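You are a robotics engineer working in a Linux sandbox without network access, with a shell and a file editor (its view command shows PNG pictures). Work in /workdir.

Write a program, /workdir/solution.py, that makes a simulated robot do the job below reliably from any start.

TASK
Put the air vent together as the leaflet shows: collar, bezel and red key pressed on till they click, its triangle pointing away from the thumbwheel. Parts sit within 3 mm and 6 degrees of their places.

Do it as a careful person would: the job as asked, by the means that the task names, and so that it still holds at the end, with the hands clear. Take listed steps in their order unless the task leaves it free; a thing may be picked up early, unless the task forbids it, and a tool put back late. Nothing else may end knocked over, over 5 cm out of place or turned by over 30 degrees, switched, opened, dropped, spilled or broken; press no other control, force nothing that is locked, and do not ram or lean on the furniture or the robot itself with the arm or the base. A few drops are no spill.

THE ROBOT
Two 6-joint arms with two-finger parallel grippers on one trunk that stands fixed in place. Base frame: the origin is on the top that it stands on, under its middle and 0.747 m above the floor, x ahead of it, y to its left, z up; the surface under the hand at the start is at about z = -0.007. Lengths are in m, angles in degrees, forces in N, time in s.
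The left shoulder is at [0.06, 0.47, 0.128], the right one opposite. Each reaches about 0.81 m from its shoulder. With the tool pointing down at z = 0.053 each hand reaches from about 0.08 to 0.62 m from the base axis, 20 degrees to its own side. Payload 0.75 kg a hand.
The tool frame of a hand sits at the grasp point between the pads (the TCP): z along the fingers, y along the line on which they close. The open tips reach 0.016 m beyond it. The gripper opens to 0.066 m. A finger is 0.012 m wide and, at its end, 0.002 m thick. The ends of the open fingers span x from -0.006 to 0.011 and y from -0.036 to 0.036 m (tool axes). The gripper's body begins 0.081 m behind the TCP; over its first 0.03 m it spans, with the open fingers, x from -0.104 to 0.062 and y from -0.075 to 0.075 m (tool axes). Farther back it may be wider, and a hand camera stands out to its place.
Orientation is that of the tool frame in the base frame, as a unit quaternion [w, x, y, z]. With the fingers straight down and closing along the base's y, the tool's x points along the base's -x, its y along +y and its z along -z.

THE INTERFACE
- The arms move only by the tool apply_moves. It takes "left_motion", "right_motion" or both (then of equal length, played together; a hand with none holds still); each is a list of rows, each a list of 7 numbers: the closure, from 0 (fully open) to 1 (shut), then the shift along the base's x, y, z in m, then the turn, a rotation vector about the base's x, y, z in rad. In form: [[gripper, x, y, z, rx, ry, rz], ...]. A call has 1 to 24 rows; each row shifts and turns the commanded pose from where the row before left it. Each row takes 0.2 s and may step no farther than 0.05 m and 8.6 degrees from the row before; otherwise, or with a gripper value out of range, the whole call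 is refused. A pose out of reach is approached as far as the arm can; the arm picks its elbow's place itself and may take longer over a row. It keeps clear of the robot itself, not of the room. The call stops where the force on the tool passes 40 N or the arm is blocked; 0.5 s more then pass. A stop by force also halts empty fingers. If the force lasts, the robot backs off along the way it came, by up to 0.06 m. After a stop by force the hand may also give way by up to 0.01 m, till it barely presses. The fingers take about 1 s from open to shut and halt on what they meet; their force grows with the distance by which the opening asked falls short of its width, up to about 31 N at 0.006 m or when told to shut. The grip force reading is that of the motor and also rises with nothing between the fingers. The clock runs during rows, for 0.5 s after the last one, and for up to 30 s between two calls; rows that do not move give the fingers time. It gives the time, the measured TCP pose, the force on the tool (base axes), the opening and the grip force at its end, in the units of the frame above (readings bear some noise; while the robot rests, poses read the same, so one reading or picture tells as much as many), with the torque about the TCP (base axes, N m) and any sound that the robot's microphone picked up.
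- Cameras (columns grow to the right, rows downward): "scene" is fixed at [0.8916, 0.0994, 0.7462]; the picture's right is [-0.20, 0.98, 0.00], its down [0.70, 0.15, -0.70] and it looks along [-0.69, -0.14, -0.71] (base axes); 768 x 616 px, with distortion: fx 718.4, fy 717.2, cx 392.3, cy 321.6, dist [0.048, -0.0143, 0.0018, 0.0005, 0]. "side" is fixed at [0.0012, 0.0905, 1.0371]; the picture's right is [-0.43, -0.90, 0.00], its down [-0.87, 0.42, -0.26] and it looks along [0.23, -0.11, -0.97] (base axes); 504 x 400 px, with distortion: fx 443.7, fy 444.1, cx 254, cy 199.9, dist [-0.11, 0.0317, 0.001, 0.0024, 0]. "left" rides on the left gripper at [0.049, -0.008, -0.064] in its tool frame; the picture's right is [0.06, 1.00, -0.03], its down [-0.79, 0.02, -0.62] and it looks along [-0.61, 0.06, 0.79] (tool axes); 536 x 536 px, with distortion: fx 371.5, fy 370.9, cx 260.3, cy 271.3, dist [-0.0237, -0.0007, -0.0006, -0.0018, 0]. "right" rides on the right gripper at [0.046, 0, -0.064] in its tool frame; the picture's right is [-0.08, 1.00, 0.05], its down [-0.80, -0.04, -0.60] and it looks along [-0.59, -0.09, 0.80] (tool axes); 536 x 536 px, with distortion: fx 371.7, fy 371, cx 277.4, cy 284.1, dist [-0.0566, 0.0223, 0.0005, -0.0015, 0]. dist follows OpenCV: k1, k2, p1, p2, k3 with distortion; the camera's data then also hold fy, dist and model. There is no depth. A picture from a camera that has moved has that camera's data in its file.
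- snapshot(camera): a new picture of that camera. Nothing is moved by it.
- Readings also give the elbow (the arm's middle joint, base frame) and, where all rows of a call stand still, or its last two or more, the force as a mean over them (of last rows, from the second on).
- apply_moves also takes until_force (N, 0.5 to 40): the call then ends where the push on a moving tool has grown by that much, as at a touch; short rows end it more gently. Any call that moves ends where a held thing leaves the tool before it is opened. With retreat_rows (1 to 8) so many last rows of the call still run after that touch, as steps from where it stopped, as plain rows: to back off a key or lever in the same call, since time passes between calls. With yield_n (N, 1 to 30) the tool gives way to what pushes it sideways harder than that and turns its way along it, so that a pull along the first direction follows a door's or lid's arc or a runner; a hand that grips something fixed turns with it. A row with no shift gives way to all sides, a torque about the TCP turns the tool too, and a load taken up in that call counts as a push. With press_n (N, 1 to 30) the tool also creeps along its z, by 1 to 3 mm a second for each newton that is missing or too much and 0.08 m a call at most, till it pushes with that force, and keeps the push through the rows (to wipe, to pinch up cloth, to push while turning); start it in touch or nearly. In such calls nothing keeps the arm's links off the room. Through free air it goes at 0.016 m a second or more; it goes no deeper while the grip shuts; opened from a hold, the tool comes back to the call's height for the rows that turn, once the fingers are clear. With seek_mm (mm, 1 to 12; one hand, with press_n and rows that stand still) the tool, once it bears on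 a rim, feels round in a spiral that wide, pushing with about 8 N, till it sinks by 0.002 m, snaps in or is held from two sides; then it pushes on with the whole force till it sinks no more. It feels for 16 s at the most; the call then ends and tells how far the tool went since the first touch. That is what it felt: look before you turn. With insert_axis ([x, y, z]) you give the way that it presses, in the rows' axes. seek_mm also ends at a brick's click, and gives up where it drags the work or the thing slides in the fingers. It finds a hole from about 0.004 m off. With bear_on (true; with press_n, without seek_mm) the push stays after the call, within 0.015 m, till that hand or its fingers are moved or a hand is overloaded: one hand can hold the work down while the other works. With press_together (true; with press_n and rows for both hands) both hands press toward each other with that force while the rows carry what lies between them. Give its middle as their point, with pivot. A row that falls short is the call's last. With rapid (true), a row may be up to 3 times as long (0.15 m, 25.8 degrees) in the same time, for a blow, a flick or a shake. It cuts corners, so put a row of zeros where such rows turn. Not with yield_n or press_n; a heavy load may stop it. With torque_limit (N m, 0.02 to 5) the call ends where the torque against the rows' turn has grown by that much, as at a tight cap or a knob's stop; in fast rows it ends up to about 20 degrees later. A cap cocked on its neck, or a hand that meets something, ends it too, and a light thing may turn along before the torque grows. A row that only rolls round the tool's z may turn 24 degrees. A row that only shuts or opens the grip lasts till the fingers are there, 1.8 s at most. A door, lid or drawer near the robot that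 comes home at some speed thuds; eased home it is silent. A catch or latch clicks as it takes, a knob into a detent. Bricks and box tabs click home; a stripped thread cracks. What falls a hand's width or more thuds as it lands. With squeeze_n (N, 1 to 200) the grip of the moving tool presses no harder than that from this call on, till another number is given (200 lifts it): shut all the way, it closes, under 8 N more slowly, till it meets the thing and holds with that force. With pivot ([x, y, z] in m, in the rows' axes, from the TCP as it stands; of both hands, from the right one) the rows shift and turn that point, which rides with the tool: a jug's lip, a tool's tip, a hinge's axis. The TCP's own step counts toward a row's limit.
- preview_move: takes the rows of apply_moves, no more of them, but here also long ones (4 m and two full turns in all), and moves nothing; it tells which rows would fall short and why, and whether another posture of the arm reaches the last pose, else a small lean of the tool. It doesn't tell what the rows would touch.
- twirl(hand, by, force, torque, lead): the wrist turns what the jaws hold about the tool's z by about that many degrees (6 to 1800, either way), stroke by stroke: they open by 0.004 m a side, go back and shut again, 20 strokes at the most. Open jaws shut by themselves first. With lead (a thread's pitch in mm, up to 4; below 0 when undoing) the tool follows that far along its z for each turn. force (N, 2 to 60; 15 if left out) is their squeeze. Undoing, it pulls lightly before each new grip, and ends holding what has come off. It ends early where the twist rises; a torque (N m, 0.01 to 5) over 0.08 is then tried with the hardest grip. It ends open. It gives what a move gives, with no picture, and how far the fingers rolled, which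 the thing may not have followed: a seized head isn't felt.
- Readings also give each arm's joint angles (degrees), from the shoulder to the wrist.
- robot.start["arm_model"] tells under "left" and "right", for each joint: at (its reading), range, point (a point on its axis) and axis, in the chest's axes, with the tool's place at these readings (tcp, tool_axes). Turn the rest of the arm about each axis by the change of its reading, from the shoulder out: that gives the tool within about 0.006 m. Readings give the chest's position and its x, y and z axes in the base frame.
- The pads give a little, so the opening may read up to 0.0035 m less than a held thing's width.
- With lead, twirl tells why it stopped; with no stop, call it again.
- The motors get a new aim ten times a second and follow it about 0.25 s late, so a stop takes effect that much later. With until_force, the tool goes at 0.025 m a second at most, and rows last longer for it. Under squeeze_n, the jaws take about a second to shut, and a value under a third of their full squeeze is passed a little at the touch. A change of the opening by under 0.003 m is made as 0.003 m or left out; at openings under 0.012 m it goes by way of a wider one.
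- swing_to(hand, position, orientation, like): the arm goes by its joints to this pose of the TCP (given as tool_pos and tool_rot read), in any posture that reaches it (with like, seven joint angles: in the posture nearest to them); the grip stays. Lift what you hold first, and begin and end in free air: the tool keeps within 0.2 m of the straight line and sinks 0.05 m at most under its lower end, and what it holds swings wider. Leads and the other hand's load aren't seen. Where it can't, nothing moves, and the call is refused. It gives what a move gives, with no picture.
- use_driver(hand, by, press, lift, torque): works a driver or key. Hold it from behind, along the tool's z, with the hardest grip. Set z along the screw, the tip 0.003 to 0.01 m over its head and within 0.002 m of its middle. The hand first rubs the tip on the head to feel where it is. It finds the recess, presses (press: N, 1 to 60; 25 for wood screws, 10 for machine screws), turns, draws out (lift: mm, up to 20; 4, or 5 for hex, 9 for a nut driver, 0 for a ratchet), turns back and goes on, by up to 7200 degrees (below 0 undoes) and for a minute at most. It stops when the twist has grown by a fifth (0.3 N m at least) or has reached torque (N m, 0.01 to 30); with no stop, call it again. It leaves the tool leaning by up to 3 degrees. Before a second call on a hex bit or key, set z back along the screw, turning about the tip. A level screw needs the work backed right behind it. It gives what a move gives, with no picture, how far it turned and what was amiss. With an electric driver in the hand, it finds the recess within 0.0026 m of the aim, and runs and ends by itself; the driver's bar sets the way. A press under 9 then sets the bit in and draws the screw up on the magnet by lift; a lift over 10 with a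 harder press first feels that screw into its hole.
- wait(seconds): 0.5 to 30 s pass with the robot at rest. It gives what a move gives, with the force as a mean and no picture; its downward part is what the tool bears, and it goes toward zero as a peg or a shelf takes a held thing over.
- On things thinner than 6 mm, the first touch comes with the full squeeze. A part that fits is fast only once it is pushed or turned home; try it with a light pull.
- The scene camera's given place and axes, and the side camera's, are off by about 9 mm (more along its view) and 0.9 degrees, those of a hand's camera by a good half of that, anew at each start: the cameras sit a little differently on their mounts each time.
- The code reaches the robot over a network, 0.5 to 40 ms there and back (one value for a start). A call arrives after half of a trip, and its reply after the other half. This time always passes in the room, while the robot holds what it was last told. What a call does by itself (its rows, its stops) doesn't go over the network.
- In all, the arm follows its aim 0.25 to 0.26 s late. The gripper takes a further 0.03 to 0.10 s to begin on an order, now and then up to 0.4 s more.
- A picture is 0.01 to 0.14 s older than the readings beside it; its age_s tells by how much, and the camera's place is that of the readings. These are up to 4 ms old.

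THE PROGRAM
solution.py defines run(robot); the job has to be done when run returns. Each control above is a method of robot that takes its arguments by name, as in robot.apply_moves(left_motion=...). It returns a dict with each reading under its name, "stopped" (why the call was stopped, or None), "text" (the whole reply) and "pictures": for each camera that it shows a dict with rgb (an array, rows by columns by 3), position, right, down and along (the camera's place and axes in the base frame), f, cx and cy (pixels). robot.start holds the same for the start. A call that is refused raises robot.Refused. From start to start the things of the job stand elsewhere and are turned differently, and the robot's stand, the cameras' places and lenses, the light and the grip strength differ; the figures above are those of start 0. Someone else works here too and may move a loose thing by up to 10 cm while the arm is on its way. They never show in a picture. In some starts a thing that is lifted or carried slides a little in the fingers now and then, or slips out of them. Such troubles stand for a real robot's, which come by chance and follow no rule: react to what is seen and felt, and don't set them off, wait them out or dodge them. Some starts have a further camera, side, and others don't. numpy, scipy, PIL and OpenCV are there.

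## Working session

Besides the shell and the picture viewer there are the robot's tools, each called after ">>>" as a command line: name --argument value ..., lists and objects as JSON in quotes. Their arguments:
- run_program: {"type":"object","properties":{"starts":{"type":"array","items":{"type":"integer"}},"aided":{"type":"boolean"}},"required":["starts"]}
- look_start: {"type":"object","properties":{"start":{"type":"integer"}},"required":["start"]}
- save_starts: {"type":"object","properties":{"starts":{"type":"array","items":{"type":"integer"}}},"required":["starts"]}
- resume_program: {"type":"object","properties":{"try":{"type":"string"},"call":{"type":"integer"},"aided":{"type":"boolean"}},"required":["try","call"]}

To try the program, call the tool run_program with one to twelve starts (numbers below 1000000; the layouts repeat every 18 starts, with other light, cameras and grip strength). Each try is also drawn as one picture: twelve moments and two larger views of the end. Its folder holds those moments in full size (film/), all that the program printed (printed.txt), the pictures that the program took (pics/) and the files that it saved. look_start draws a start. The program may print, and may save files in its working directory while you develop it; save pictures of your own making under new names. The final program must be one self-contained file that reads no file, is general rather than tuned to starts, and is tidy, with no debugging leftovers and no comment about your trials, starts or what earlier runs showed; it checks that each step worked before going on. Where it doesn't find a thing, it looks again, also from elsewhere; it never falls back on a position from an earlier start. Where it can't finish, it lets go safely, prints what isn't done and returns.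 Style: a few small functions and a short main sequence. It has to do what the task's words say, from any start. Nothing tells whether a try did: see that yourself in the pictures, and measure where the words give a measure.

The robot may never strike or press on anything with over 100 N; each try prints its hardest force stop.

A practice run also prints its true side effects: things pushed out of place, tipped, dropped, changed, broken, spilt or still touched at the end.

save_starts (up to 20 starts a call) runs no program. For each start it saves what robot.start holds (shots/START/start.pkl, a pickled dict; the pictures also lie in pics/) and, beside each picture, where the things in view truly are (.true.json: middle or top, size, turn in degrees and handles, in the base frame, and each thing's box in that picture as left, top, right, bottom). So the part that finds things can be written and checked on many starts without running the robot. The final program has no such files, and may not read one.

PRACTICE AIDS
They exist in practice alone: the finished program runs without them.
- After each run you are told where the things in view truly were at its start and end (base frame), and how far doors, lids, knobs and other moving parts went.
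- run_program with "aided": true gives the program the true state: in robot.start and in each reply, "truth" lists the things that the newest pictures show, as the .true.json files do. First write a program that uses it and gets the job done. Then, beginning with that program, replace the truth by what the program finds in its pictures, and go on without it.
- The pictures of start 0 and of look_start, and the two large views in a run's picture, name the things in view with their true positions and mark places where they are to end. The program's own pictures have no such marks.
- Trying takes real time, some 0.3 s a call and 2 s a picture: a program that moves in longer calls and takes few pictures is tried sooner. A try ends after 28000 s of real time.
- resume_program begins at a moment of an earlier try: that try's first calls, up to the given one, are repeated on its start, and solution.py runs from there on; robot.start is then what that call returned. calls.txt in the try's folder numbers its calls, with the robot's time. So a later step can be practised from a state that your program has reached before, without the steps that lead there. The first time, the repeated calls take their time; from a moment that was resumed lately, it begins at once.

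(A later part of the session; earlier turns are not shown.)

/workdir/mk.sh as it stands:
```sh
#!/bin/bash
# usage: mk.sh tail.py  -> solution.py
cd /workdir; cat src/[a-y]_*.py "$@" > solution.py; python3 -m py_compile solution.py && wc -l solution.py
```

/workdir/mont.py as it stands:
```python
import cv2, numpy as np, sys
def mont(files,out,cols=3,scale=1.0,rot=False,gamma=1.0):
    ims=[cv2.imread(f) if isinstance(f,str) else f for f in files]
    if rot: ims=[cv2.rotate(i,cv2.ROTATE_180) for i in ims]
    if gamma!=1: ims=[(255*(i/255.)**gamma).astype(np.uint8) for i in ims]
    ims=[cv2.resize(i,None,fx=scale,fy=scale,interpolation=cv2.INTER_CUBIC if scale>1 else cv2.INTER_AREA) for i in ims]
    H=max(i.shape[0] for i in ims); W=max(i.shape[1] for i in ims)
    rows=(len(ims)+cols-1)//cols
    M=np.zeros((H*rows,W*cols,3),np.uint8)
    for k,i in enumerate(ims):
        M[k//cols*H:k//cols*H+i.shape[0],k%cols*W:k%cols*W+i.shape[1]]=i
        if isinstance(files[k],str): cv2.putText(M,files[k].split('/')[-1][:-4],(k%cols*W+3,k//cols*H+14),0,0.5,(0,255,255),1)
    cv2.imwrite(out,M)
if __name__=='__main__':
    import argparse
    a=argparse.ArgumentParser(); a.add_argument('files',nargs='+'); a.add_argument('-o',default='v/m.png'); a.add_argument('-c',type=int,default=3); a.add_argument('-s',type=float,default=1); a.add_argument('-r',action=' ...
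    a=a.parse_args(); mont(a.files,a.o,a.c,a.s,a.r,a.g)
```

```bash
cd /workdir && cat src/d_kin.py src/e_fingers.py src/f_arm.py; cat ex/dbg.py ex/full.py; cat ev.py; ls runs | tail -20
```

```text
# ---------------------------------------------------------------- an arm's joints

DOWN = pose(pitch=180)


class Chain:
    """The six joints of an arm (rad), after the robot's own arm model."""

    def __init__(self, start, side):
        model = start["arm_model"][side]
        self.used = [i for i, axis in enumerate(model["axis"]) if any(axis)]
        chest = pose(1000 * np.array(start["chest position"]))
        self.axes = unit(np.array(model["axis"])[self.used])
        self.points = apply(chest, 1000 * np.array(model["point"])[self.used])
        self.rest, self.ranges = (np.radians(model[key])[self.used] for key in ("at", "range"))
        self.tool = chest @ pose(1000 * np.array(model["tcp"]))
        self.tool[:3, :3] = Rotation.from_matrix(np.transpose(model["tool_axes"])).as_matrix()
        T, J, (_, shoulder, elbow, _, wrist, _) = self.forward(np.zeros(6))
        self.lengths = norm(np.diff([shoulder, elbow, wrist, T[:3, 3]], axis=0), axis=1)
        self.crook, self.senses = np.arcsin(unit(elbow - shoulder)[0]), np.sign(J[3:].sum(0))

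    def forward(self, joints):
        """The tool's pose, how it moves with each joint, and where the joints are."""
        T, points, axes = np.eye(4), [], []
        turns = Rotation.from_rotvec(self.axes * (joints - self.rest)[:, None]).as_matrix()
        for point, axis, turn in zip(self.points, self.axes, turns):
            points.append(apply(T, point))
            axes.append(T[:3, :3] @ axis)
            T[:3, 3] += T[:3, :3] @ (point - turn @ point)
            T[:3, :3] = T[:3, :3] @ turn
        T, points, axes = T @ self.tool, np.array(points), np.array(axes)
        return T, np.c_[np.cross(axes, T[:3, 3] - points), axes].T, points

    def inverse(self, T):
        """The joints that put the tool at T with the elbow up. Out of reach, the elbow comes out stretched."""
        upper, fore, hand = self.lengths
        x, y, z = T[:3, 3] - hand * T[:3, 2] - self.points[1]
        waist, slope, span = np.arctan2(y, x), np.arctan2(np.hypot(x, y), z), norm([x, y, z])
        a, b = (np.arccos(min((m * m + span * span - n * n) / (2 * m * span), 1))
                for m, n in ((upper, fore), (fore, upper)))
        wrist = Rotation.from_euler("ZY", [waist, slope + b]).inv() * Rotation.from_matrix(T[:3, :3])
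        return np.r_[waist, slope - a - self.crook, a + b + self.crook, wrist.as_euler("ZYZ")] * self.senses

# ---------------------------------------------------------------- the robot's own shape

TIP = pose((3.3, 0, 16))  # between the fingertips, in the tool's frame
GRIPPER = (box((-35, 40), 75, (-111, -81), "black") + box((-104, 62), 25, (-135, -78), "black")
           + box(35, 35, (-220, -111), "black") + box((40, 62), 12, (-78, -56), "black"))
ROBOT = (drum(23, 46, 8, "black").at(pose((0, 0, 22), pitch=90)) + box(28, 36, (45, 100), "black")
         + box((-60, 20), 22, (100, 600), "black")
         + union((box((-142, 162), 102, (-10, 10), "black") + box((-110, 122), 62, (0, 150), "black"))
                 .at(pose((0, y, 0))) for y in (-470, 470)))


def finger(side, width, back):
    """The corners of a finger's section, this far behind its tip, in the tool's frame."""
    tip = np.array([(x, y, 16) for x in (-1.7, 8.3) for y in (0, 1.5)])
    root = np.array([(x, y, -24) for x in (-16, 16) for y in (3.9, 19.4)])
    return (tip + (root - tip) * back / 40 + [0, width / 2, 0]) * [1, side, 1]


def hide_fingers(view, tool, width):
    for side in (-1, 1):
        corners = apply(inv(view.pose) @ tool, np.r_[finger(side, width, 0), finger(side, width, 80)])
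        if corners[:4, 2].min() > 30:
            hull = cv2.convexHull(np.int32(view.project(corners)))
            cv2.fillConvexPoly(view.mask, hull, 0)
            cv2.polylines(view.mask, [hull], True, 0, 7)


def fit_mount(view, mount, width):
    """The camera's pose in the tool's frame, from the outline of the dark fingers."""
    T, prior = view.pose @ inv(mount), inv(doubt(2, 0.1))
    for search in (10, 8, 5, 3, 2, 1.5, 1.5):
        points, normals = [], []
        for side in (-1, 1):
            corners = np.r_[finger(side, width, 0), finger(side, width, 30)]
            pixels = motion(view, T, corners)[0]
            hull = cv2.convexHull(np.float32(pixels), returnPoints=False)[:, 0]
            for a, b in zip(hull, np.roll(hull, -1)):
                n = int(norm(pixels[b] - pixels[a]) / 2) * (min(a, b) < 4)
                points += list(np.linspace(corners[a], corners[b], n))
                normals += [unit(pixels[b] - pixels[a])[::-1] * [1, -1]] * n
        (pixels, J), normals = motion(view, T, np.array(points)), np.array(normals)
        miss, clear = nearest_edges(view, pixels, normals, np.tile([1.0, 0], (len(points), 1)), search)
        J = (J * normals[..., None]).sum(1)
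        weighted = J.T * clear / (1 + (miss / search) ** 2) ** 2 / 3
        T = moved(T, np.linalg.solve(weighted @ J + prior, weighted @ miss + prior @ gap(T, view.pose @ inv(mount))))
    return Fit(inv(T) @ view.pose, np.mean((np.abs(miss) < 1.5) & (clear > 0.3)), len(points))


# ---------------------------------------------------------------- moving an arm

TOUCH = 12  # N; the joints' friction alone stays under this
STIFFNESS = 1000 * np.array([43, 265, 227, 10, 37, 10])  # of the joints, in N mm per rad


class Trouble(Exception):
    """A step did not work."""


class Bump(Trouble):
    """An arm was stopped by force."""


def latch_sounds(reply):
    return re.findall("snap|click|pop", str(reply.get("heard")))


class Arm:
    """One arm. Its pose is the tool's true one, as far as the offsets of the joints' readings are known.

    A joint hangs off its aim by its sag, and follows the aim only after some play; both are learnt as it moves.
    """

    def __init__(self, robot, side, sounds):
        self.robot, self.side, self.sounds, self.chain = robot, side, sounds, Chain(robot.start, side)
        self.offsets, self.drift, self.closure = np.zeros(6), np.zeros(6), 0.0
        self.play = np.radians([0.15, 0.7, 0.43, 0.15, 0.2, 0.15])
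        self.mount = inv(self.take_in(robot.start)) @ View(robot.start["pictures"][side]).pose
        self.aim = self.joints + self.sag(self.joints)

    @property
    def pose(self):
        return self.chain.forward(self.joints + self.offsets)[0]

    def sag(self, joints):
        reach = norm((self.chain.forward(joints)[2][4] - self.chain.points[1])[:2])
        return np.radians([0, -0.0028 * (reach - 250), -0.45, 0, -0.1, 0]) + self.drift

    def take_in(self, reply):
        T = pose(1000 * np.array(reply[self.side + "_tool_pos"]))
        T[:3, :3] = Rotation.from_quat(np.roll(reply[self.side + "_tool_rot"], -1)).as_matrix()
        self.joints, self.width = self.chain.inverse(T), 1000 * reply[self.side + "_gripper_width"]
        self.force = np.array(reply[self.side + "_force"])
        return T

    def send(self, aims):
        rows = []
        for aim in aims:
            step = gap(self.chain.forward(self.aim)[0], self.chain.forward(aim)[0])
            n = int(max(norm(step[:3]) / 35, norm(step[3:]) / 0.14)) + 1
            rows += [[self.closure, *(step[:3] / n / 1000), *(step[3:] / n)]] * n
            self.aim = aim
        for first in range(0, len(rows), 24):
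            reply = self.robot.apply_moves(**{self.side + "_motion": rows[first:first + 24]})
            self.take_in(reply)
            self.sounds += latch_sounds(reply)
            if reply["stopped"] or "out of reach" in reply["text"]:
                self.aim = self.joints.copy()
                why = reply["stopped"] or "out of reach"
                raise (Bump if "force" in why else Trouble)(f"the {self.side} arm did not get there ({why})")

    def follow(self, path):
        """Goes through a list of true joint angles."""
        self.drift *= 0.5
        aims = [joints - self.offsets + self.sag(joints) for joints in path]
        aims[-1] += self.play * np.clip((path[-1] - path[-2]) / 0.01, -1, 1)
        self.send(aims[1:] + aims[-1:])

    def nudge(self, target, push=None):
        """One short move toward a pose. The smallest corrections are left to the wrist, which sticks least.

        With a push (force and torque), the hand also bears on what it touches, and lets that guide it.
        """
        T, J, _ = self.chain.forward(self.joints + self.offsets)
        step, guided = self.chain.inverse(target) - self.chain.inverse(T), push is not None
        load, free = J.T @ push / STIFFNESS if guided else 0, np.abs(step) > np.radians([0.1, 0.15, 0.15, -1, -1, 0.2])
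        J[3:] *= 40
        step[free], step[~free] = np.linalg.lstsq(J[:, free], J @ step, rcond=None)[0], 0
        way, goal = np.sign(step) * (np.abs(step) > np.radians(0.07)), self.joints + step
        self.send([goal + self.sag(goal) + way * self.play + load])
        gain = np.array([0, 0.4, 0.4, 0, 0, 0]) if guided else 0.4
        self.drift = np.clip(self.drift + gain * (goal - self.joints), -0.025, 0.025)

    def glide(self, target, within=0.6, push=None):
        """Goes straight to a pose nearby in short steps. It ends early where it comes down on something."""
        start, step, heard = self.pose, gap(self.pose, target), len(self.sounds)
        shares = np.linspace(0, 1, int(max(norm(step[:3]) / 6, norm(step[3:]) / 0.1)) + 2)[1:]
        for share in [*shares, *[1] * (5 if push is None else 2)]:
            self.nudge(self.level_with(moved(start, share * step)), push)
            if self.force[2] > TOUCH:
                self.drift[1:3] = 0
            if (norm(gap(self.pose, self.level_with(target)) * [1, 1, 0.6, 30, 30, 50]) < within
                    or step[2] < 2 and (self.force[2] > TOUCH or self.sounds[heard:])):
                break

    def level_with(self, T):
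        """The pose at the hand's own height, if that is near enough: the heavy joints would only hunt about it."""
        above = self.pose[2, 3] - T[2, 3]
        return raised(T, above) if -2.2 < above < 1 else T

    def rise(self, by):
        self.glide(raised(self.pose, by), 4, np.zeros(6))

    def relax(self):
        """Stops pushing on whatever the hand has met."""
        self.drift[:] = 0
        self.send([self.joints + self.sag(self.joints)])

    def open_to(self, width):
        self.closure = float(np.clip(1 - width / 66, 0, 1))
        self.send([self.aim] * 2)


# ---- debugging
import pickle, time, sys
np.set_printoptions(precision=1,suppress=True,linewidth=200)
DBG=dict(fits=[],moves=[],nudges={},states={},n=0,truth={})
class Spy:
    def __init__(s,r): s.r=r; s.start=r.start; s.Refused=r.Refused; DBG['start']=r.start
    def __getattr__(s,name):
        def call(**k):
            o=getattr(s.r,name)(**k); DBG['n']+=1
            t=o.get('truth') or []
            if t: DBG['truth'][DBG['n']]=t['things'] if isinstance(t,dict) else t
            if name!='snapshot': DBG['moves'].append((DBG['n'],name,k,{a:b for a,b in o.items() if a not in('pictures','truth')}))
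            return o
        return call
_pic=Bench.picture
def picture(self,cam):
    v=_pic(self,cam); v.n=DBG['n']; return v
Bench.picture=picture
_nudge=Arm.nudge
def nudge(self,target,push=None):
    T0=self.pose; _nudge(self,target,push); DBG['nudges'][DBG['n']]=(T0,target,self.pose,self.drift.copy())
Arm.nudge=nudge
_fit=fit
def fit(views,shape,guess,spread,others=None,count=2):
    f=_fit(views,shape,guess,spread,others,count)
    if sys._getframe(1).f_code.co_name!='search':
        DBG['fits'].append(dict(n=DBG['n'],views=[(getattr(v,'n',0),v.pose.copy(),np.packbits(v.mask)) for v in views],shape=shape.boxes,guess=guess,spread=spread,others=others.boxes if others else None,fit=tuple(f),kind=getattr(sys._getframe(1).f_locals.get('thing'),'kind','')))
    return f
fit_=fit
def dump(): 
    import gzip; pickle.dump(DBG,gzip.open('dbg.pkl.gz','wb',1))
def true_near(kind,T):
    t=DBG['truth'][max(DBG['truth'])] if DBG['truth'] else []
    t=[x for x in t if kind.split()[-1] in x['name'] and 'stand' not in x['name']]
    if t:
        x=min(t,key=lambda x:norm(1000*np.array(x['centre'])-T[:3,3])); return x['centre'],x['yaw'],x['tilt']
def save_state(b):
    r=b.robot
    for o in [b]+b.arms: o.robot=None
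    idx=lambda t: None if t is None else ('arm',b.arms.index(t)) if t in b.arms else ('thing',b.things.index(t))
    DBG['states'][DBG['n']]=pickle.dumps(dict(arms=[{k:v for k,v in a.__dict__.items() if k not in('robot','chain','sounds')} for a in b.arms],things=[({k:v for k,v in t.__dict__.items() if k not in('base','shape','tried','slot')}|dict(tried=[(m.cost,b.arms.index(m.arm),m.tool,m.width,m.turn,(m.spot.place,idx(m.spot.base))) for m in t.tried],slot=t.slot and (t.slot.place,idx(t.slot.base))),t.shape.boxes,idx(t.base)) for t in b.things],bench={k:v for k,v in b.__dict__.items() if k not in('robot','arms','things','housing','sounds')}))
    for o in [b]+b.arms: o.robot=r
def load_state(b,blob):
    S=pickle.loads(blob); b.__dict__.update(S['bench']); b.things=[Thing(d['kind'],1) for d,_,_ in S['things']]; b.housing=b.things[0]
    for a,d in zip(b.arms,S['arms']): a.__dict__.update(d)
    for t,(d,boxes,i) in zip(b.things,S['things']): t.__dict__.update(d); t.shape=Shape(boxes); sp=lambda s: s and Spot(s[0],s[1] and b.things[s[1][1]]); t.slot=sp(d.get('slot')); t.tried=[Move(m[0],b.arms[m[1]],*m[2:5],sp(m[5]) if m[5:] else None) for m in d.get('tried',[])]; t.base=i and (b.arms if i[0]=='arm' else b.things)[i[1]]

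_tipped=tipped
def tipped(bench,slat):
    save_state(bench); t=_tipped(bench,slat)
    if t: print('TIPPED',DBG['n'])
    return t
_misfit=misfit
def misfit(part,spot):
    m=_misfit(part,spot); who=sys._getframe(1).f_code.co_name
    DBG.setdefault('misfit',[]).append((DBG['n'],who,part.kind,m,to_step(inv(spot.pose)@part.pose)*[1,1,1,57,57,57],DBG['fits'][-1]['fit'][1]))
    LINE.append('%s%.1f'%(who[0],m)); return m
LINE=[]
_install=install
def install(bench,part,seat):
    save_state(bench); n=DBG['n']; LINE.clear()
    try: _install(bench,part,seat)
    finally: print(part.kind,n,*LINE,*bench.sounds)
_press=press
def press(bench,part):
    save_state(bench); n=DBG['n']
    try: _press(bench,part)
    finally: LINE.append('F%.0f'%max(m[3][s+'_force'][2] for m in DBG['moves'] if m[0]>n for s in ('left','right')))
_carry=carry
def carry(bench,part,move):
    save_state(bench); LINE.append('%s:%.1f'%(move.arm.side[0].upper() if move.arm else '-',move.cost))
    try: return _carry(bench,part,move)
    except Trouble: LINE.append('!%d'%DBG['n']); save_state(bench); raise
_run=run
def run(robot):
    t0=time.time()
    try: _run(Spy(robot))
    finally: dump(); print(DBG['n'],round(time.time()-t0))
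from sf import *
for d in sorted(glob.glob(f'runs/{sys.argv[1]}*')):
    r=os.path.basename(d); D=dbg(r); out={}
    for n in sorted(D['truth']):
        now=collections.defaultdict(list)
        for t in D['truth'][n]: now[t['name']].append(t['tilt'])
            if len(v)>=len(out.get(k,(0,[]))[1]): out[k]=(n,v)
    print(r,' '.join('%s@%d:%s'%(k.split()[-1][:5],n,','.join('%g'%x for x in v)) for k,(n,v) in out.items() if any(w in k for w in('vane','slat','wheel','collar','bezel','key')) and 'stand' not in k))
018_start300
018_start303
018_start310
018_start312
018_start313
018_start314
019_start315
019_start316
019_start317
019_start318
019_start319
019_start320
020_start321
020_start322
020_start323
020_start324
020_start325
020_start326
021_start321
021_start325
```

```bash
cd /workdir && ./mk.sh ex/dbg.py ex/full.py
```

```text
1436 solution.py
```

>>> run_program --starts '[325,327,328,329,330,331]' --aided true

```text
start 325: the program ran to its end; ended at 1217 s after 1303 calls; force stops 0; side effects: none; picture: runs/022_start325/film.png
truly, at the start (base frame, m): short vane middle [0.035, 0.251, 0.013], turned 170.0 degrees; short vane middle [0.029, 0.219, 0.013], turned 170.0 degrees; short vane middle [0.024, 0.187, 0.013], turned 170.0 degrees; short vane middle [0.018, 0.155, 0.013], turned 170.0 degrees; short vane middle [0.013, 0.123, 0.013], turned 170.0 degrees; long slat middle [0.27, -0.266, 0.013], turned 129.0 degrees; tabbed slat middle [0.222, -0.304, 0.016], turned 129.0 degrees; long slat middle [0.198, -0.323, 0.013], turned 129.0 degrees; long slat middle [0.246, -0.285, 0.013], turned 129.0 degrees; thumbwheel middle [0.06, -0.072, 0.008], turned -3.0 degrees; vent collar middle [0.194, 0.245, 0.009], turned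 -73.0 degrees; vent bezel middle [0.449, -0.265, 0.0], turned -178.0 degrees; hazard key middle [0.275, 0.025, -0.003], turned -82.0 degrees; leaflet middle [0.478, 0.089, 0.123], turned -76.0 degrees; wheel stand middle [0.313, -0.073, 0.005], turned -96.0 degrees; vent housing middle [0.156, -0.005, 0.017], turned -76.0 degrees
truly, at the end (base frame, m): short vane middle [0.213, -0.027, 0.043], turned 19.0 degrees; short vane middle [0.205, -0.002, 0.04], turned 19.0 degrees; short vane middle [0.197, 0.023, 0.037], turned 19.0 degrees; short vane middle [0.189, 0.048, 0.034], turned 19.0 degrees; short vane middle [0.181, 0.073, 0.031], turned 19.0 degrees; long slat middle [0.27, -0.266, 0.013], turned 129.0 degrees; tabbed slat middle [0.222, -0.304, 0.016], turned 129.0 degrees; long slat middle [0.198, -0.323, 0.013], turned 129.0 degrees; long slat middle [0.246, -0.285, 0.013], turned 129.0 degrees; thumbwheel middle [0.06, -0.072, 0.008], turned -3.0 degrees; vent collar middle [0.138, 0.032, 0.045], turned -84.0 degrees; vent bezel middle [0.449, -0.265, 0.0], turned -178.0 degrees; hazard key middle [0.275, 0.025, -0.003], turned -82.0 degrees; slat stand middle [0.234, -0.294, 0.005], turned -51.0 degrees; detailing brush middle [0.425, 0.447, 0.001], turned -81.0 degrees; leaflet middle [0.478, 0.089, 0.123], turned -76.0 degrees
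vane 51 L:0.5 p4.1 p1.6 i0.8
vane 117 L:0.0 p1.6 i0.9
vane 160 L:0.0 p1.5 i0.7
vane 210 L:0.0 p1.5 i0.6
vane 260 L:2.2 p0.8 i0.8
the collar is not where it was; looking again
the collar is not where it was; looking again
the collar does not sit right; looking again
collar 304 L:0.0 !307 L:0.0 !336 L:0.0 p7.5 p8.1 p9.0 p8.9 p11.1 L:1.0 p8.9 p8.8 p4.5 p8.7 p9.4 L:1.5 p9.7 p5.5 p21.6 p29.9 p22.8 L:2.0 p32.1 p33.2 p29.3 p27.9 p22.1 L:2.4 p34.4 p31.3 p26.0 p27.3 p26.8 L:1.9 p0.8
Stopped: the collar would not go in. Not done: collar, tabbed slat, slat, slat, slat, thumbwheel, bezel, key.
1303 1925

start 327: the program ran to its end; ended at 1284 s after 1275 calls; force stops 0; side effects: none; picture: runs/022_start327/film.png
truly, at the start (base frame, m): short vane middle [0.044, 0.276, 0.017], turned -124.0 degrees; short vane middle [0.072, 0.257, 0.017], turned -124.0 degrees; short vane middle [0.101, 0.238, 0.017], turned -124.0 degrees; short vane middle [0.129, 0.219, 0.017], turned -124.0 degrees; short vane middle [0.158, 0.2, 0.017], turned -123.0 degrees; long slat middle [0.169, -0.242, 0.017], turned 118.0 degrees; tabbed slat middle [0.197, -0.227, 0.02], turned 118.0 degrees; long slat middle [0.14, -0.257, 0.017], turned 118.0 degrees; long slat middle [0.226, -0.213, 0.017], turned 117.0 degrees; thumbwheel middle [0.355, -0.105, 0.012], turned 81.0 degrees; vent collar middle [0.352, 0.306, 0.013], turned 98.0 degrees; vent bezel middle [0.381, -0.303, 0.004], turned -76.0 degrees; hazard key middle [0.44, -0.099, 0.001], turned -14.0 degrees; vent housing middle [0.264, 0.017, 0.022], turned -80.0 degrees; wheel stand middle [0.406, 0.014, 0.009], turned -40.0 degrees; slat stand middle [0.183, -0.235, 0.009], turned -62.0 degrees
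truly, at the end (base frame, m): short vane middle [0.271, -0.019, 0.034], turned -169.0 degrees; short vane middle [0.266, 0.008, 0.034], turned 11.0 degrees; short vane middle [0.262, 0.035, 0.034], turned 11.0 degrees; short vane middle [0.256, 0.062, 0.034], turned 11.0 degrees; short vane middle [0.251, 0.09, 0.034], turned 11.0 degrees; long slat middle [0.27, 0.036, 0.067], turned -79.0 degrees; tabbed slat middle [0.251, 0.033, 0.07], turned 101.0 degrees; long slat middle [0.289, 0.04, 0.067], turned -79.0 degrees; long slat middle [0.232, 0.029, 0.067], turned 101.0 degrees; thumbwheel middle [0.264, -0.062, 0.07], turned 101.0 degrees; vent collar middle [0.264, 0.018, 0.055], turned -79.0 degrees; vent bezel middle [0.264, 0.018, 0.079], turned -79.0 degrees; hazard key middle [0.301, -0.055, 0.091], turned -79.0 degrees; slat stand middle [0.182, -0.235, 0.009], turned -62.0 degrees; vane stand middle [0.1, 0.238, 0.009], turned 57.0 degrees; detailing brush middle [0.521, 0.448, 0.004], turned -66.0 degrees
vane 55 L:0.9 p2.1 i0.7
vane 101 L:0.5 p1.3 i0.8
vane 149 L:0.0 p1.3 i0.7
vane 195 L:0.0 p2.1 i0.7
vane 246 L:0.0 p1.3 i0.8
collar 295 L:0.0 p1.7 i0.9 F13 snap
tabbed slat 372 R:1.1 p3.1 i0.8
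slat 424 R:0.4 p1.2 i0.6
slat 479 R:0.9 p2.2 i0.5
slat 528 R:1.0 p0.7 i0.5
thumbwheel 586 R:0.0 p2.3 i1.7
the right arm did not get there (stopped in row 1 (right hand): the held thing left the tool; the commanded pose is now the measured one); looking again
bezel 634 R:0.9 !650 R:1.0 p1.5 i0.8 F14 snap
the key does not sit right; looking again
key 766 R:0.3 p6.4 p8.9 p6.4 p6.6 p3.4 R:1.0 p6.7 p7.6 p5.8 p6.2 p5.7 R:1.8 p3.7 i2.7 R:0.1 p2.3 i1.3 F8 snap
1275 1752

start 328: the program ran to its end; ended at 836 s after 790 calls; force stops 0; side effects: none; picture: runs/022_start328/film.png
truly, at the start (base frame, m): short vane middle [0.185, -0.369, 0.01], turned 21.0 degrees; short vane middle [0.174, -0.341, 0.01], turned 21.0 degrees; short vane middle [0.163, -0.313, 0.01], turned -158.0 degrees; short vane middle [0.152, -0.285, 0.01], turned 21.0 degrees; short vane middle [0.142, -0.257, 0.01], turned -160.0 degrees; long slat middle [0.132, 0.228, 0.01], turned -87.0 degrees; tabbed slat middle [0.104, 0.227, 0.013], turned 93.0 degrees; long slat middle [0.16, 0.23, 0.01], turned -87.0 degrees; long slat middle [0.076, 0.225, 0.01], turned 93.0 degrees; thumbwheel middle [0.298, -0.016, 0.006], turned -46.0 degrees; vent collar middle [0.334, 0.241, 0.007], turned -102.0 degrees; vent bezel middle [0.372, -0.292, -0.001], turned 0.0 degrees; hazard key middle [0.06, -0.148, -0.004], turned 133.0 degrees; detailing brush middle [0.532, 0.399, 0.0], turned -94.0 degrees; cleaner bottle middle [0.507, -0.52, 0.083], turned -64.0 degrees; vane stand middle [0.163, -0.313, 0.003], turned -159.0 degrees
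truly, at the end (base frame, m): short vane middle [0.208, -0.003, 0.025], turned 180.0 degrees; short vane middle [0.208, -0.026, 0.025], turned 179.0 degrees; short vane middle [0.208, -0.051, 0.025], turned -1.0 degrees; short vane middle [0.208, -0.075, 0.025], turned 179.0 degrees; long slat middle [0.216, -0.027, 0.054], turned -90.0 degrees; tabbed slat middle [0.199, -0.027, 0.057], turned 90.0 degrees; long slat middle [0.183, -0.027, 0.054], turned -90.0 degrees; long slat middle [0.233, -0.027, 0.054], turned 90.0 degrees; thumbwheel middle [0.194, -0.11, 0.057], turned -90.0 degrees; vent collar middle [0.208, -0.043, 0.044], turned -91.0 degrees; vent bezel middle [0.208, -0.043, 0.065], turned -90.0 degrees; hazard key middle [0.228, -0.111, 0.075], turned -90.0 degrees; vane stand middle [0.164, -0.312, 0.003], turned -159.0 degrees; slat stand middle [0.118, 0.226, 0.003], turned 93.0 degrees; cleaner bottle middle [0.507, -0.52, 0.083], turned -64.0 degrees; vent housing middle [0.208, -0.043, 0.014], turned -91.0 degrees
vane 55 R:1.3 p2.8 i0.1
vane 101 R:1.3 p0.2 i0.2
vane 150 R:0.8 p1.0 i0.8
vane 201 R:0.6 p1.4 i0.8
vane 248 R:0.0 p2.8 i0.3
collar 291 L:0.8 p3.7 i0.4 F11 snap
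tabbed slat 374 L:0.0 p2.4 i0.7
slat 430 L:0.5 p3.9 i0.7
slat 482 L:0.4 p1.8 i0.7
slat 532 L:0.7 p0.7 i0.5
thumbwheel 581 R:0.6 p3.3 i0.7
bezel 626 R:1.4 p1.6 i0.3 F13 snap
key 704 R:0.5 p1.2 i1.5 F17 snap
790 1228

start 329: the program ran to its end; ended at 448 s after 298 calls; force stops 0; side effects: none; picture: runs/022_start329/film.png
truly, at the start (base frame, m): short vane middle [0.159, -0.212, 0.012], turned 165.0 degrees; short vane middle [0.15, -0.243, 0.012], turned 165.0 degrees; short vane middle [0.142, -0.274, 0.012], turned 165.0 degrees; short vane middle [0.134, -0.304, 0.012], turned 165.0 degrees; short vane middle [0.125, -0.335, 0.012], turned 165.0 degrees; long slat middle [0.134, 0.224, 0.012], turned 92.0 degrees; tabbed slat middle [0.163, 0.225, 0.015], turned -88.0 degrees; long slat middle [0.104, 0.223, 0.012], turned 92.0 degrees; long slat middle [0.193, 0.225, 0.012], turned -88.0 degrees; thumbwheel middle [0.137, -0.075, 0.008], turned 92.0 degrees; vent collar middle [0.401, 0.222, 0.009], turned -89.0 degrees; vent bezel middle [0.371, -0.31, 0.0], turned -81.0 degrees; hazard key middle [0.151, 0.064, -0.003], turned -91.0 degrees; wheel stand middle [0.397, -0.052, 0.005], turned -144.0 degrees; vent housing middle [0.252, -0.039, 0.017], turned -94.0 degrees; leaflet middle [0.574, -0.093, 0.124], turned -91.0 degrees
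truly, at the end (base frame, m): short vane middle [0.159, -0.212, 0.012], turned 165.0 degrees; short vane middle [0.15, -0.243, 0.012], turned 165.0 degrees; short vane middle [0.142, -0.274, 0.012], turned 165.0 degrees; short vane middle [0.134, -0.304, 0.012], turned 165.0 degrees; short vane middle [0.125, -0.335, 0.012], turned 165.0 degrees; long slat middle [0.134, 0.224, 0.012], turned 92.0 degrees; tabbed slat middle [0.163, 0.225, 0.015], turned -88.0 degrees; long slat middle [0.104, 0.223, 0.012], turned 92.0 degrees; long slat middle [0.193, 0.225, 0.012], turned -88.0 degrees; thumbwheel middle [0.137, -0.075, 0.008], turned 92.0 degrees; vent collar middle [0.401, 0.222, 0.009], turned -89.0 degrees; vent bezel middle [0.371, -0.31, 0.0], turned -81.0 degrees; hazard key middle [0.151, 0.064, -0.003], turned -91.0 degrees; vane stand middle [0.142, -0.274, 0.005], turned -15.0 degrees; slat stand middle [0.149, 0.224, 0.005], turned -88.0 degrees; vent housing middle [0.252, -0.039, 0.017], turned -94.0 degrees
the right arm did not get there (out of reach); looking again
the right arm did not get there (out of reach); looking again
the right arm did not get there (out of reach); looking again
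the right arm did not get there (out of reach); looking again
the right arm did not get there (out of reach); looking again
the right arm did not get there (out of reach); looking again
the right arm did not get there (out of reach); looking again
the right arm did not get there (out of reach); looking again
vane 55 R:5.3 !56 R:5.6 !86 R:5.2 !115 R:5.4 !144 R:5.2 !173 R:5.7 !201 R:5.0 !231 R:5.3 !260
Stopped: the vane would not go in. Not done: vane, vane, vane, vane, vane, collar, tabbed slat, slat, slat, slat, thumbwheel, bezel, key.
298 672

start 330: the program ran to its end; ended at 1443 s after 1355 calls; force stops 0; side effects: none; picture: runs/022_start330/film.png
truly, at the start (base frame, m): short vane middle [0.315, 0.244, 0.011], turned 178.0 degrees; short vane middle [0.313, 0.212, 0.011], turned 178.0 degrees; short vane middle [0.312, 0.181, 0.011], turned 178.0 degrees; short vane middle [0.311, 0.149, 0.011], turned 178.0 degrees; short vane middle [0.31, 0.117, 0.011], turned 178.0 degrees; long slat middle [0.278, -0.373, 0.011], turned -95.0 degrees; tabbed slat middle [0.189, -0.365, 0.014], turned 85.0 degrees; long slat middle [0.248, -0.37, 0.011], turned 85.0 degrees; long slat middle [0.219, -0.368, 0.011], turned -95.0 degrees; thumbwheel middle [0.444, -0.048, 0.007], turned -70.0 degrees; vent collar middle [0.456, 0.175, 0.008], turned -78.0 degrees; vent bezel middle [0.404, -0.296, 0.0], turned -106.0 degrees; hazard key middle [0.082, 0.121, -0.003], turned -32.0 degrees; vent housing middle [0.3, -0.069, 0.016], turned -92.0 degrees; vane stand middle [0.312, 0.181, 0.004], turned -2.0 degrees; wheel stand middle [0.419, -0.11, 0.004], turned -104.0 degrees
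truly, at the end (base frame, m): short vane middle [0.302, -0.001, 0.027], turned 177.0 degrees; short vane middle [0.302, -0.027, 0.027], turned -3.0 degrees; short vane middle [0.301, -0.052, 0.027], turned -3.0 degrees; short vane middle [0.3, -0.078, 0.027], turned 177.0 degrees; short vane middle [0.298, -0.103, 0.027], turned 177.0 degrees; long slat middle [0.327, -0.054, 0.058], turned 87.0 degrees; tabbed slat middle [0.292, -0.051, 0.061], turned -93.0 degrees; long slat middle [0.274, -0.051, 0.058], turned 87.0 degrees; long slat middle [0.309, -0.052, 0.058], turned 87.0 degrees; thumbwheel middle [0.282, -0.139, 0.061], turned -93.0 degrees; vent collar middle [0.299, -0.069, 0.047], turned -93.0 degrees; vent bezel middle [0.299, -0.069, 0.069], turned -93.0 degrees; hazard key middle [0.318, -0.142, 0.08], turned -94.0 degrees; slat stand middle [0.234, -0.367, 0.004], turned -95.0 degrees; vane stand middle [0.312, 0.183, 0.004], turned -2.0 degrees; vent housing middle [0.299, -0.069, 0.016], turned -93.0 degrees
vane 55 L:2.0 p1.0 i0.5 R:0.0 p0.9 i0.6
vane 145 L:2.0 p0.6 i0.7 R:0.0 p1.1 i0.7
vane 237 L:1.9 p0.7 i0.8
vane 289 L:0.4 p0.8 i0.8
vane 338 L:0.0 p0.7 i0.5
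collar 387 L:1.4 p1.6 i0.7 F9 snap
tabbed slat 469 R:1.6 p4.4 p0.8 i0.5
slat 545 R:0.4 p3.4 i0.7
slat 598 R:1.1 p0.8 i0.7
TIPPED 649
TIPPED 666
TIPPED 685
The tabbed slat may still be leaning.
slat 701 R:0.4 p1.2 i0.6
TIPPED 756
TIPPED 776
TIPPED 797
The tabbed slat may still be leaning.
thumbwheel 813 R:0.8 p0.9 i0.6
TIPPED 861
TIPPED 880
TIPPED 898
The tabbed slat may still be leaning.
bezel 914 R:0.9 p11.7 p10.1 p5.7 p9.5 p1.7 R:1.0 p11.4 p0.6 i0.3 F17 snap
TIPPED 1189
TIPPED 1209
key 1227 R:2.1 p1.6 i0.4 F10 snap
TIPPED 1292
TIPPED 1309
TIPPED 1327
The tabbed slat may still be leaning.
1355 2011

start 331: the program ran to its end; ended at 1096 s after 1004 calls; force stops 0; side effects: none; picture: runs/022_start331/film.png
truly, at the start (base frame, m): short vane middle [0.252, -0.205, 0.015], turned -167.0 degrees; short vane middle [0.259, -0.235, 0.015], turned -167.0 degrees; short vane middle [0.266, -0.266, 0.015], turned -167.0 degrees; short vane middle [0.273, -0.297, 0.015], turned -167.0 degrees; short vane middle [0.281, -0.327, 0.015], turned -167.0 degrees; long slat middle [0.08, 0.291, 0.015], turned 152.0 degrees; tabbed slat middle [0.052, 0.239, 0.018], turned 152.0 degrees; long slat middle [0.038, 0.213, 0.015], turned 152.0 degrees; long slat middle [0.066, 0.265, 0.015], turned 152.0 degrees; thumbwheel middle [0.153, 0.07, 0.01], turned -124.0 degrees; vent collar middle [0.339, 0.235, 0.011], turned -66.0 degrees; vent bezel middle [0.552, -0.217, 0.003], turned 4.0 degrees; hazard key middle [0.091, 0.025, 0.0], turned -72.0 degrees; wheel stand middle [0.417, 0.033, 0.007], turned -55.0 degrees; vent housing middle [0.241, 0.033, 0.019], turned -79.0 degrees; leaflet middle [0.571, 0.103, 0.126], turned -79.0 degrees
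truly, at the end (base frame, m): short vane middle [0.237, 0.05, 0.031], turned 11.0 degrees; short vane middle [0.232, 0.074, 0.031], turned 12.0 degrees; long slat middle [0.212, 0.044, 0.061], turned 102.0 degrees; tabbed slat middle [0.229, 0.047, 0.064], turned -78.0 degrees; long slat middle [0.264, 0.054, 0.061], turned -78.0 degrees; long slat middle [0.246, 0.051, 0.061], turned 101.0 degrees; thumbwheel middle [0.242, -0.04, 0.064], turned 102.0 degrees; vent collar middle [0.241, 0.033, 0.05], turned -79.0 degrees; vent bezel middle [0.241, 0.033, 0.072], turned -79.0 degrees; hazard key middle [0.277, -0.033, 0.083], turned -79.0 degrees; vane stand middle [0.267, -0.265, 0.007], turned 14.0 degrees; slat stand middle [0.059, 0.251, 0.007], turned -28.0 degrees; detailing brush middle [0.452, 0.567, 0.004], turned -86.0 degrees
vane 55 R:4.4 p5.1 p3.5 i1.0
vane 143 R:1.8 p4.3 p3.3 i0.3
vane 221 R:0.4 p1.8 i0.4
vane 272 R:0.0 p2.0 i0.8
vane 326 R:0.0 p1.6 i0.8
collar 372 L:0.0 p2.3 i0.5 F8 snap
tabbed slat 451 L:0.0 p1.1 i0.7
slat 502 L:1.2 p3.9 i0.4
slat 553 L:0.3 p1.9 i0.3
slat 607 L:0.4 p1.4 i0.2
thumbwheel 658 R:0.0 p0.6 i0.9
bezel 711 R:2.2 p9.9 p7.5 p6.5 p1.5 i1.1 F12 snap
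key 919 R:5.8 p3.4 i1.3 F12 snap
1004 1622
```

View /workdir/runs/022_start325/film.png

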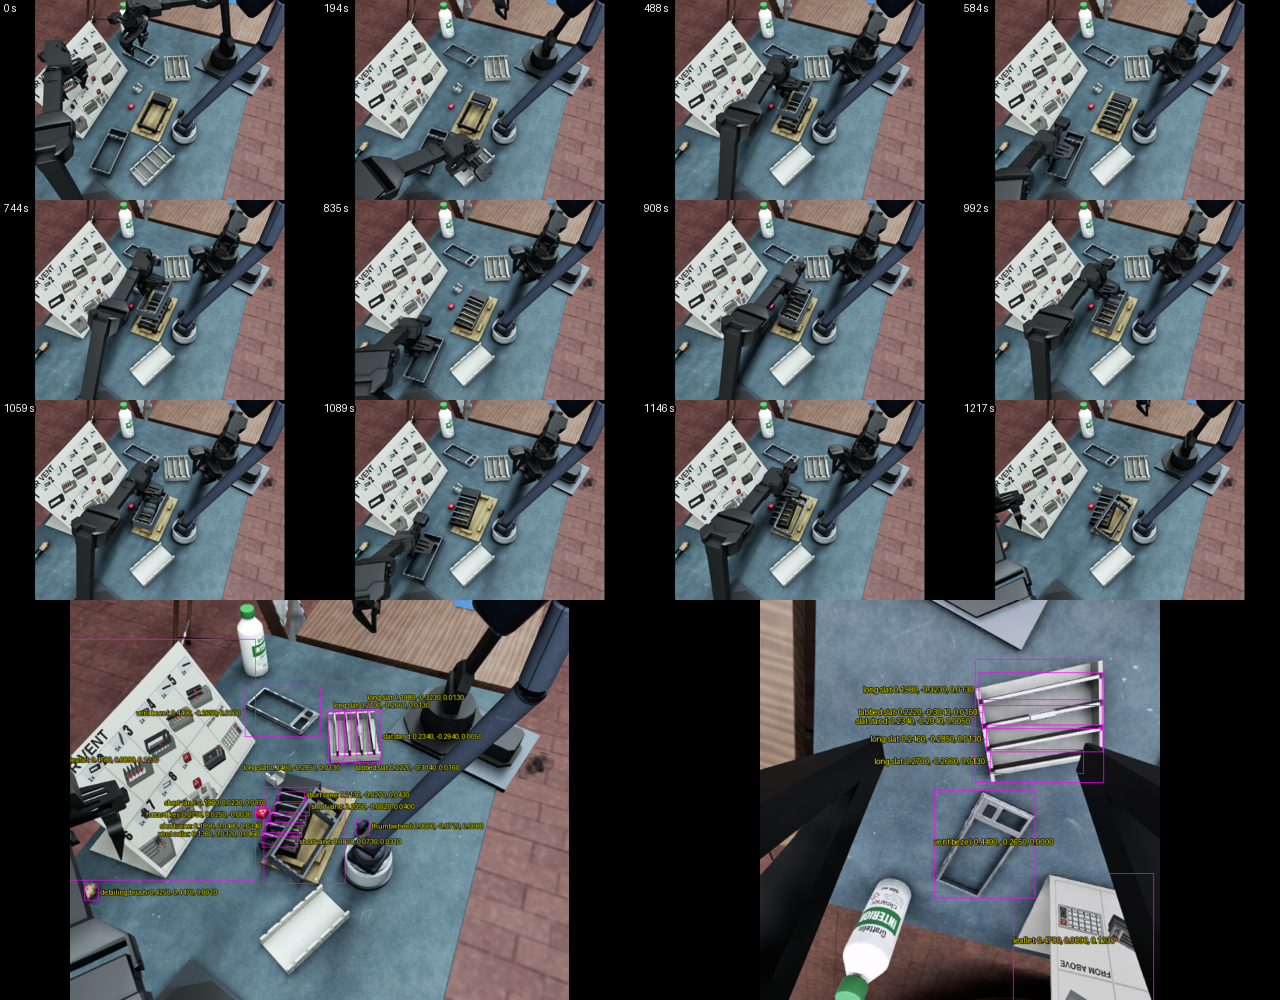

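```bash
cd /workdir && cat sf.py hl.py dev.py tr.py | cut -c1-260; ls runs/022_start325 | head; ls runs/022_start325/pics | sed -n 1,200p | tr '\n' ' ' | cut -c1-1500
```

```text
# usage: sf.py RUN [fit indices]  -> lists fits or draws them to v/f.png
from dev import *
import gzip
def rundir(r): return sorted(glob.glob(f'/workdir/runs/{r}*'))[0] if not os.path.isdir(f'/workdir/runs/{r}') else f'/workdir/runs/{r}'
def dbg(r): return pickle.load(gzip.open(rundir(r)+'/dbg.pkl.gz'))
def picfile(r,n):
    calls=[int(l.split()[0]) for l in open(rundir(r)+'/calls.txt') if 'snapshot' in l]
    fs=sorted(glob.glob(f'{rundir(r)}/pics/*.png'),key=lambda f:int(os.path.basename(f).split('_')[0]))
    return fs[len(fs)-len(calls)+calls.index(n)]
def views_of(r,f):
    out=[]
    for n,P,m in f['views']:
        v=View(load(picfile(r,n))); v.pose=P; v.mask=np.unpackbits(m)[:v.mask.size].reshape(v.mask.shape); out.append(v)
    return out
if __name__=='__main__':
    r=sys.argv[1]; D=dbg(r)
    if len(sys.argv)==2:
        for i,f in enumerate(D['fits']): print(i,f['n'],[v[0] for v in f['views']],f['kind'],'%.2f %d'%f['fit'][1:],gap(f['guess'],f['fit'][0])*[1,1,1,57,57,57])
    else:
        ims=[]
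        for i in map(int,sys.argv[2:]):
            f=D['fits'][i]
            for v in views_of(r,f):
                ims.append(draw(v,[(Shape(f['shape']),f['fit'][0],Shape(f['others']) if f['others'] else None)],z=float(os.environ.get('Z',1.5)),text=f"{i} {f['kind']} {f['fit'][1]:.2f}",crop=bool(os.environ.get('CROP'))))
        mont(ims,'v/f.png',int(os.environ.get('C',2)))
def state(r,n,D=None):
    D=D or dbg(r)
    class R: start=D['start']
    src=open('/workdir/ex/dbg.py').read(); exec(src[src.index('def load_state'):],globals())
    b=Bench(R); load_state(b,D['states'][max(k for k in D['states'] if k<=n)]); return b
# hl.py RUN from to [truth filter]: tool tip in housing frame
from sf import *
r=sys.argv[1]; D=dbg(r); a,e=int(sys.argv[2]),int(sys.argv[3]); M={m[0]:m for m in D['moves']}; b=state(r,a,D); H=inv(b.housing.pose)
f=lambda v:' '.join('%5.1f'%x for x in v)
MF={m[0]:m for m in D.get('misfit',[])}; last=None
for n in range(a,e+1):
    if n in M:
        _,name,k,o=M[n]
        for arm in b.arms:
            if arm.side+'_motion' in k:
                arm.take_in(o); T=H@arm.pose@TIP; err=f(gap(H@D['nudges'][n][1]@TIP,T)*[1,1,1,57,57,57]) if n in D['nudges'] else 'rows %d'%len(k[arm.side+'_motion'])
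                print(n,arm.side[0],f(T[:3,3]),'|',err,'| F',' '.join('%.0f'%x for x in H[:3,:3]@arm.force),'w%.1f'%arm.width,o.get('heard',''),(o['stopped'] or '')[:60])
    elif n in D['truth'] and len(sys.argv)>4:
        t=[(np.round(apply(H,1000*np.array(t['centre'])),0).tolist(),round((t['yaw']-yaw_of(b.housing.pose)+90)%180-90),t['tilt']) for t in D['truth'][n] if any(w in t['name'] for w in sys.argv[4:]) and 'stand' not in t['name']]
        if t!=last and t: print(n,'true',*t); last=t
    for x in D['fits']:
        if x['n']==n and x['kind']: print(n,'fit',x['kind'],f(to_step(H@x['fit'][0])*[1,1,1,57,57,57]),'%.2f'%x['fit'][1],'moved',f(gap(H@x['guess'],H@x['fit'][0])*[1,1,1,57,57,57]),'#%d'%[id(y) for y in D['fits']].index(id(x)),'misfit %.1f'%MF[n][3] if n in M
import os
os.environ['OMP_NUM_THREADS']=os.environ['OPENBLAS_NUM_THREADS']='1'
import json, glob, pickle, time, sys
for _f in sorted(glob.glob('/workdir/src/[a-y]_*.py')): exec(compile(open(_f).read(),_f,'exec'))
from mont import mont
np.set_printoptions(precision=2,suppress=True,linewidth=200)
def load(path):
    d=json.load(open(path[:-4]+'.json')); d['rgb']=cv2.imread(path)[:,:,::-1].copy(); return d
def draw(view,items,z=2,gamma=0.7,text='',crop=False):
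    im=(255*(view.rgb[:,:,::-1]/255)**gamma).astype(np.uint8)
    im[view.mask==0]=im[view.mask==0]*0.7+[0,40,0]
    im=cv2.resize(im,None,fx=z,fy=z,interpolation=cv2.INTER_CUBIC); allp=[]
    for k,it in enumerate(items):
        p,n,c,_=outline(view,*it,most=3000)
        if len(p)==0: continue
        px=motion(view,it[1],p)[0]; m,cl=nearest_edges(view,px,n,c,1.2); allp.append(px)
        for q,nn,mm,cc in zip(px,n,m,cl):
            q=(q+.5)*z-.5; t=np.array([nn[1],-nn[0]])*1.5
            cv2.line(im,tuple(np.int32((q-t)*16)),tuple(np.int32((q+t)*16)),[(0,255,0),(255,255,0),(0,255,255)][k%3] if abs(mm)<1.5 and cc>0.25 else (0,0,255),1,cv2.LINE_AA,4)
    if crop and allp:
        a=np.vstack(allp); lo=np.maximum(a.min(0)-15,0)*z; hi=(a.max(0)+15)*z; im=im[int(lo[1]):int(hi[1]),int(lo[0]):int(hi[0])].copy()
    if view.step==2: im=cv2.rotate(im,cv2.ROTATE_180)
    cv2.putText(im,text,(3,16),0,0.55,(0,255,255),1)
    return im
SV=[0,1,2,4,7,9,11,12,13,15,16,17]
NM={'vent housing':'housing','vent collar':'collar','vent bezel':'bezel','hazard key':'key'}
def truth(s,d=None):
    T={}
    for k in (s%18,s%18+18):
        for f in glob.glob(f'/workdir/shots/{k}/pics/*.true.json'):
            for t in json.load(open(f))['things']: T[t['name']]=t
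    if d: T.update(d['TRU'])
    sc=T['vent collar']['size'][0]*1000/185.6; tz=T['vent collar']['foot_top_z'][0]*1000
    out={NM.get(n,n):pose((t['centre'][0]*1000,t['centre'][1]*1000,tz+sc*{'vent housing':8,'thumbwheel':17,'tabbed slat':24.8}.get(n,0)),t['yaw']) for n,t in T.items()}
    return out,sc,tz
def sv(s): return pickle.load(open(f'/workdir/data/sv/{s}.pkl','rb'))
def calviews(s):
    d=sv(s); x,S=pickle.load(open('/workdir/data/cal.pkl','rb'))[s]; V=[]
    for p in d['P']:
        v=View(p['pic']); v.tag=p['tag']
        if p['tag']!='fixed':
            k=('left','right').index(p['side']); m=moved(p['mount'],x[12*k+6:][:6]); tl=Chain(d['start'],p['side']).forward(p['joints']+x[12*k:][:6])[0]; v.pose=tl@m; hide_fingers(v,tl,p['width'])
        V.append(v)
    return (V,*truth(s,d))
def wire(v,shape,z=1,im=None,col=(0,255,0)):
    if im is None: im=cv2.resize((255*(v.rgb[:,:,::-1]/255)**.6).astype(np.uint8),None,fx=z,fy=z,interpolation=cv2.INTER_CUBIC)
    for B,h,_ in shape.boxes:
        c=np.array(list(itertools.product((-1,1),repeat=3))); P=apply(inv(v.pose)@B,c*h); p=(v.project(P)+.5)*z-.5
        for i in range(8):
            for j in range(i):
                if np.abs(c[i]-c[j]).sum()==2 and min(P[i,2],P[j,2])>20: cv2.line(im,tuple(np.int32(p[i]*16)),tuple(np.int32(p[j]*16)),col,1,cv2.LINE_AA,4)
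    return im
# tr.py RUN name from to: changes of truth
from sf import *
D=dbg(sys.argv[1]); last=None
for n in sorted(D['truth']):
    t=[(np.round(1000*np.array(t['centre'])).tolist(),t['yaw'],t['tilt']) for t in D['truth'][n] if sys.argv[2] in t['name']]
    if t and t!=last and int(sys.argv[3])<=n<=int(sys.argv[4]): print(n,*t); last=t
calls.txt
dbg.pkl.gz
film
film.png
pics
printed.txt
solution.py
000_left.json 000_left.png 000_right.json 000_right.png 000_scene.json 000_scene.png 000_side.json 000_side.png 004_left.json 004_left.png 006_left.json 006_left.png 008_left.json 008_left.png 010_left.json 010_left.png 013_right.json 013_right.png 015_right.json 015_right.png 017_right.json 017_right.png 019_right.json 019_right.png 022_left.json 022_left.png 024_left.json 024_left.png 027_left.json 027_left.png 029_left.json 029_left.png 032_left.json 032_left.png 036_left.json 036_left.png 039_left.json 039_left.png 043_right.json 043_right.png 046_right.json 046_right.png 048_right.json 048_right.png 051_right.json 051_right.png 055_right.json 055_right.png 058_right.json 058_right.png 060_right.json 060_right.png 063_scene.json 063_scene.png 064_side.json 064_side.png 066_left.json 066_left.png 084_left.json 084_left.png 085_right.json 085_right.png 086_scene.json 086_scene.png 099_left.json 099_left.png 1005_left.json 1005_left.png 1006_right.json 1006_right.png 1007_scene.json 1007_scene.png 100_right.json 100_right.png 101_scene.json 101_scene.png 1027_left.json 1027_left.png 1028_right.json 1028_right.png 1029_scene.json 1029_scene.png 1036_left.json 1036_left.png 1037_right.json 1037_right.png 1038_scene.json 1038_scene.png 1046_left.json 1046_left.png 1047_right.json 1047_right.png 1048_scene.json 1048_scene.png 1055_left.json 1055_left.png 1073_left.json 1073_left.png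 1074_right.json 1074_right.png 1075_scene.json 1075_scene.png 107_left.json 107_left.png 108_righ
```

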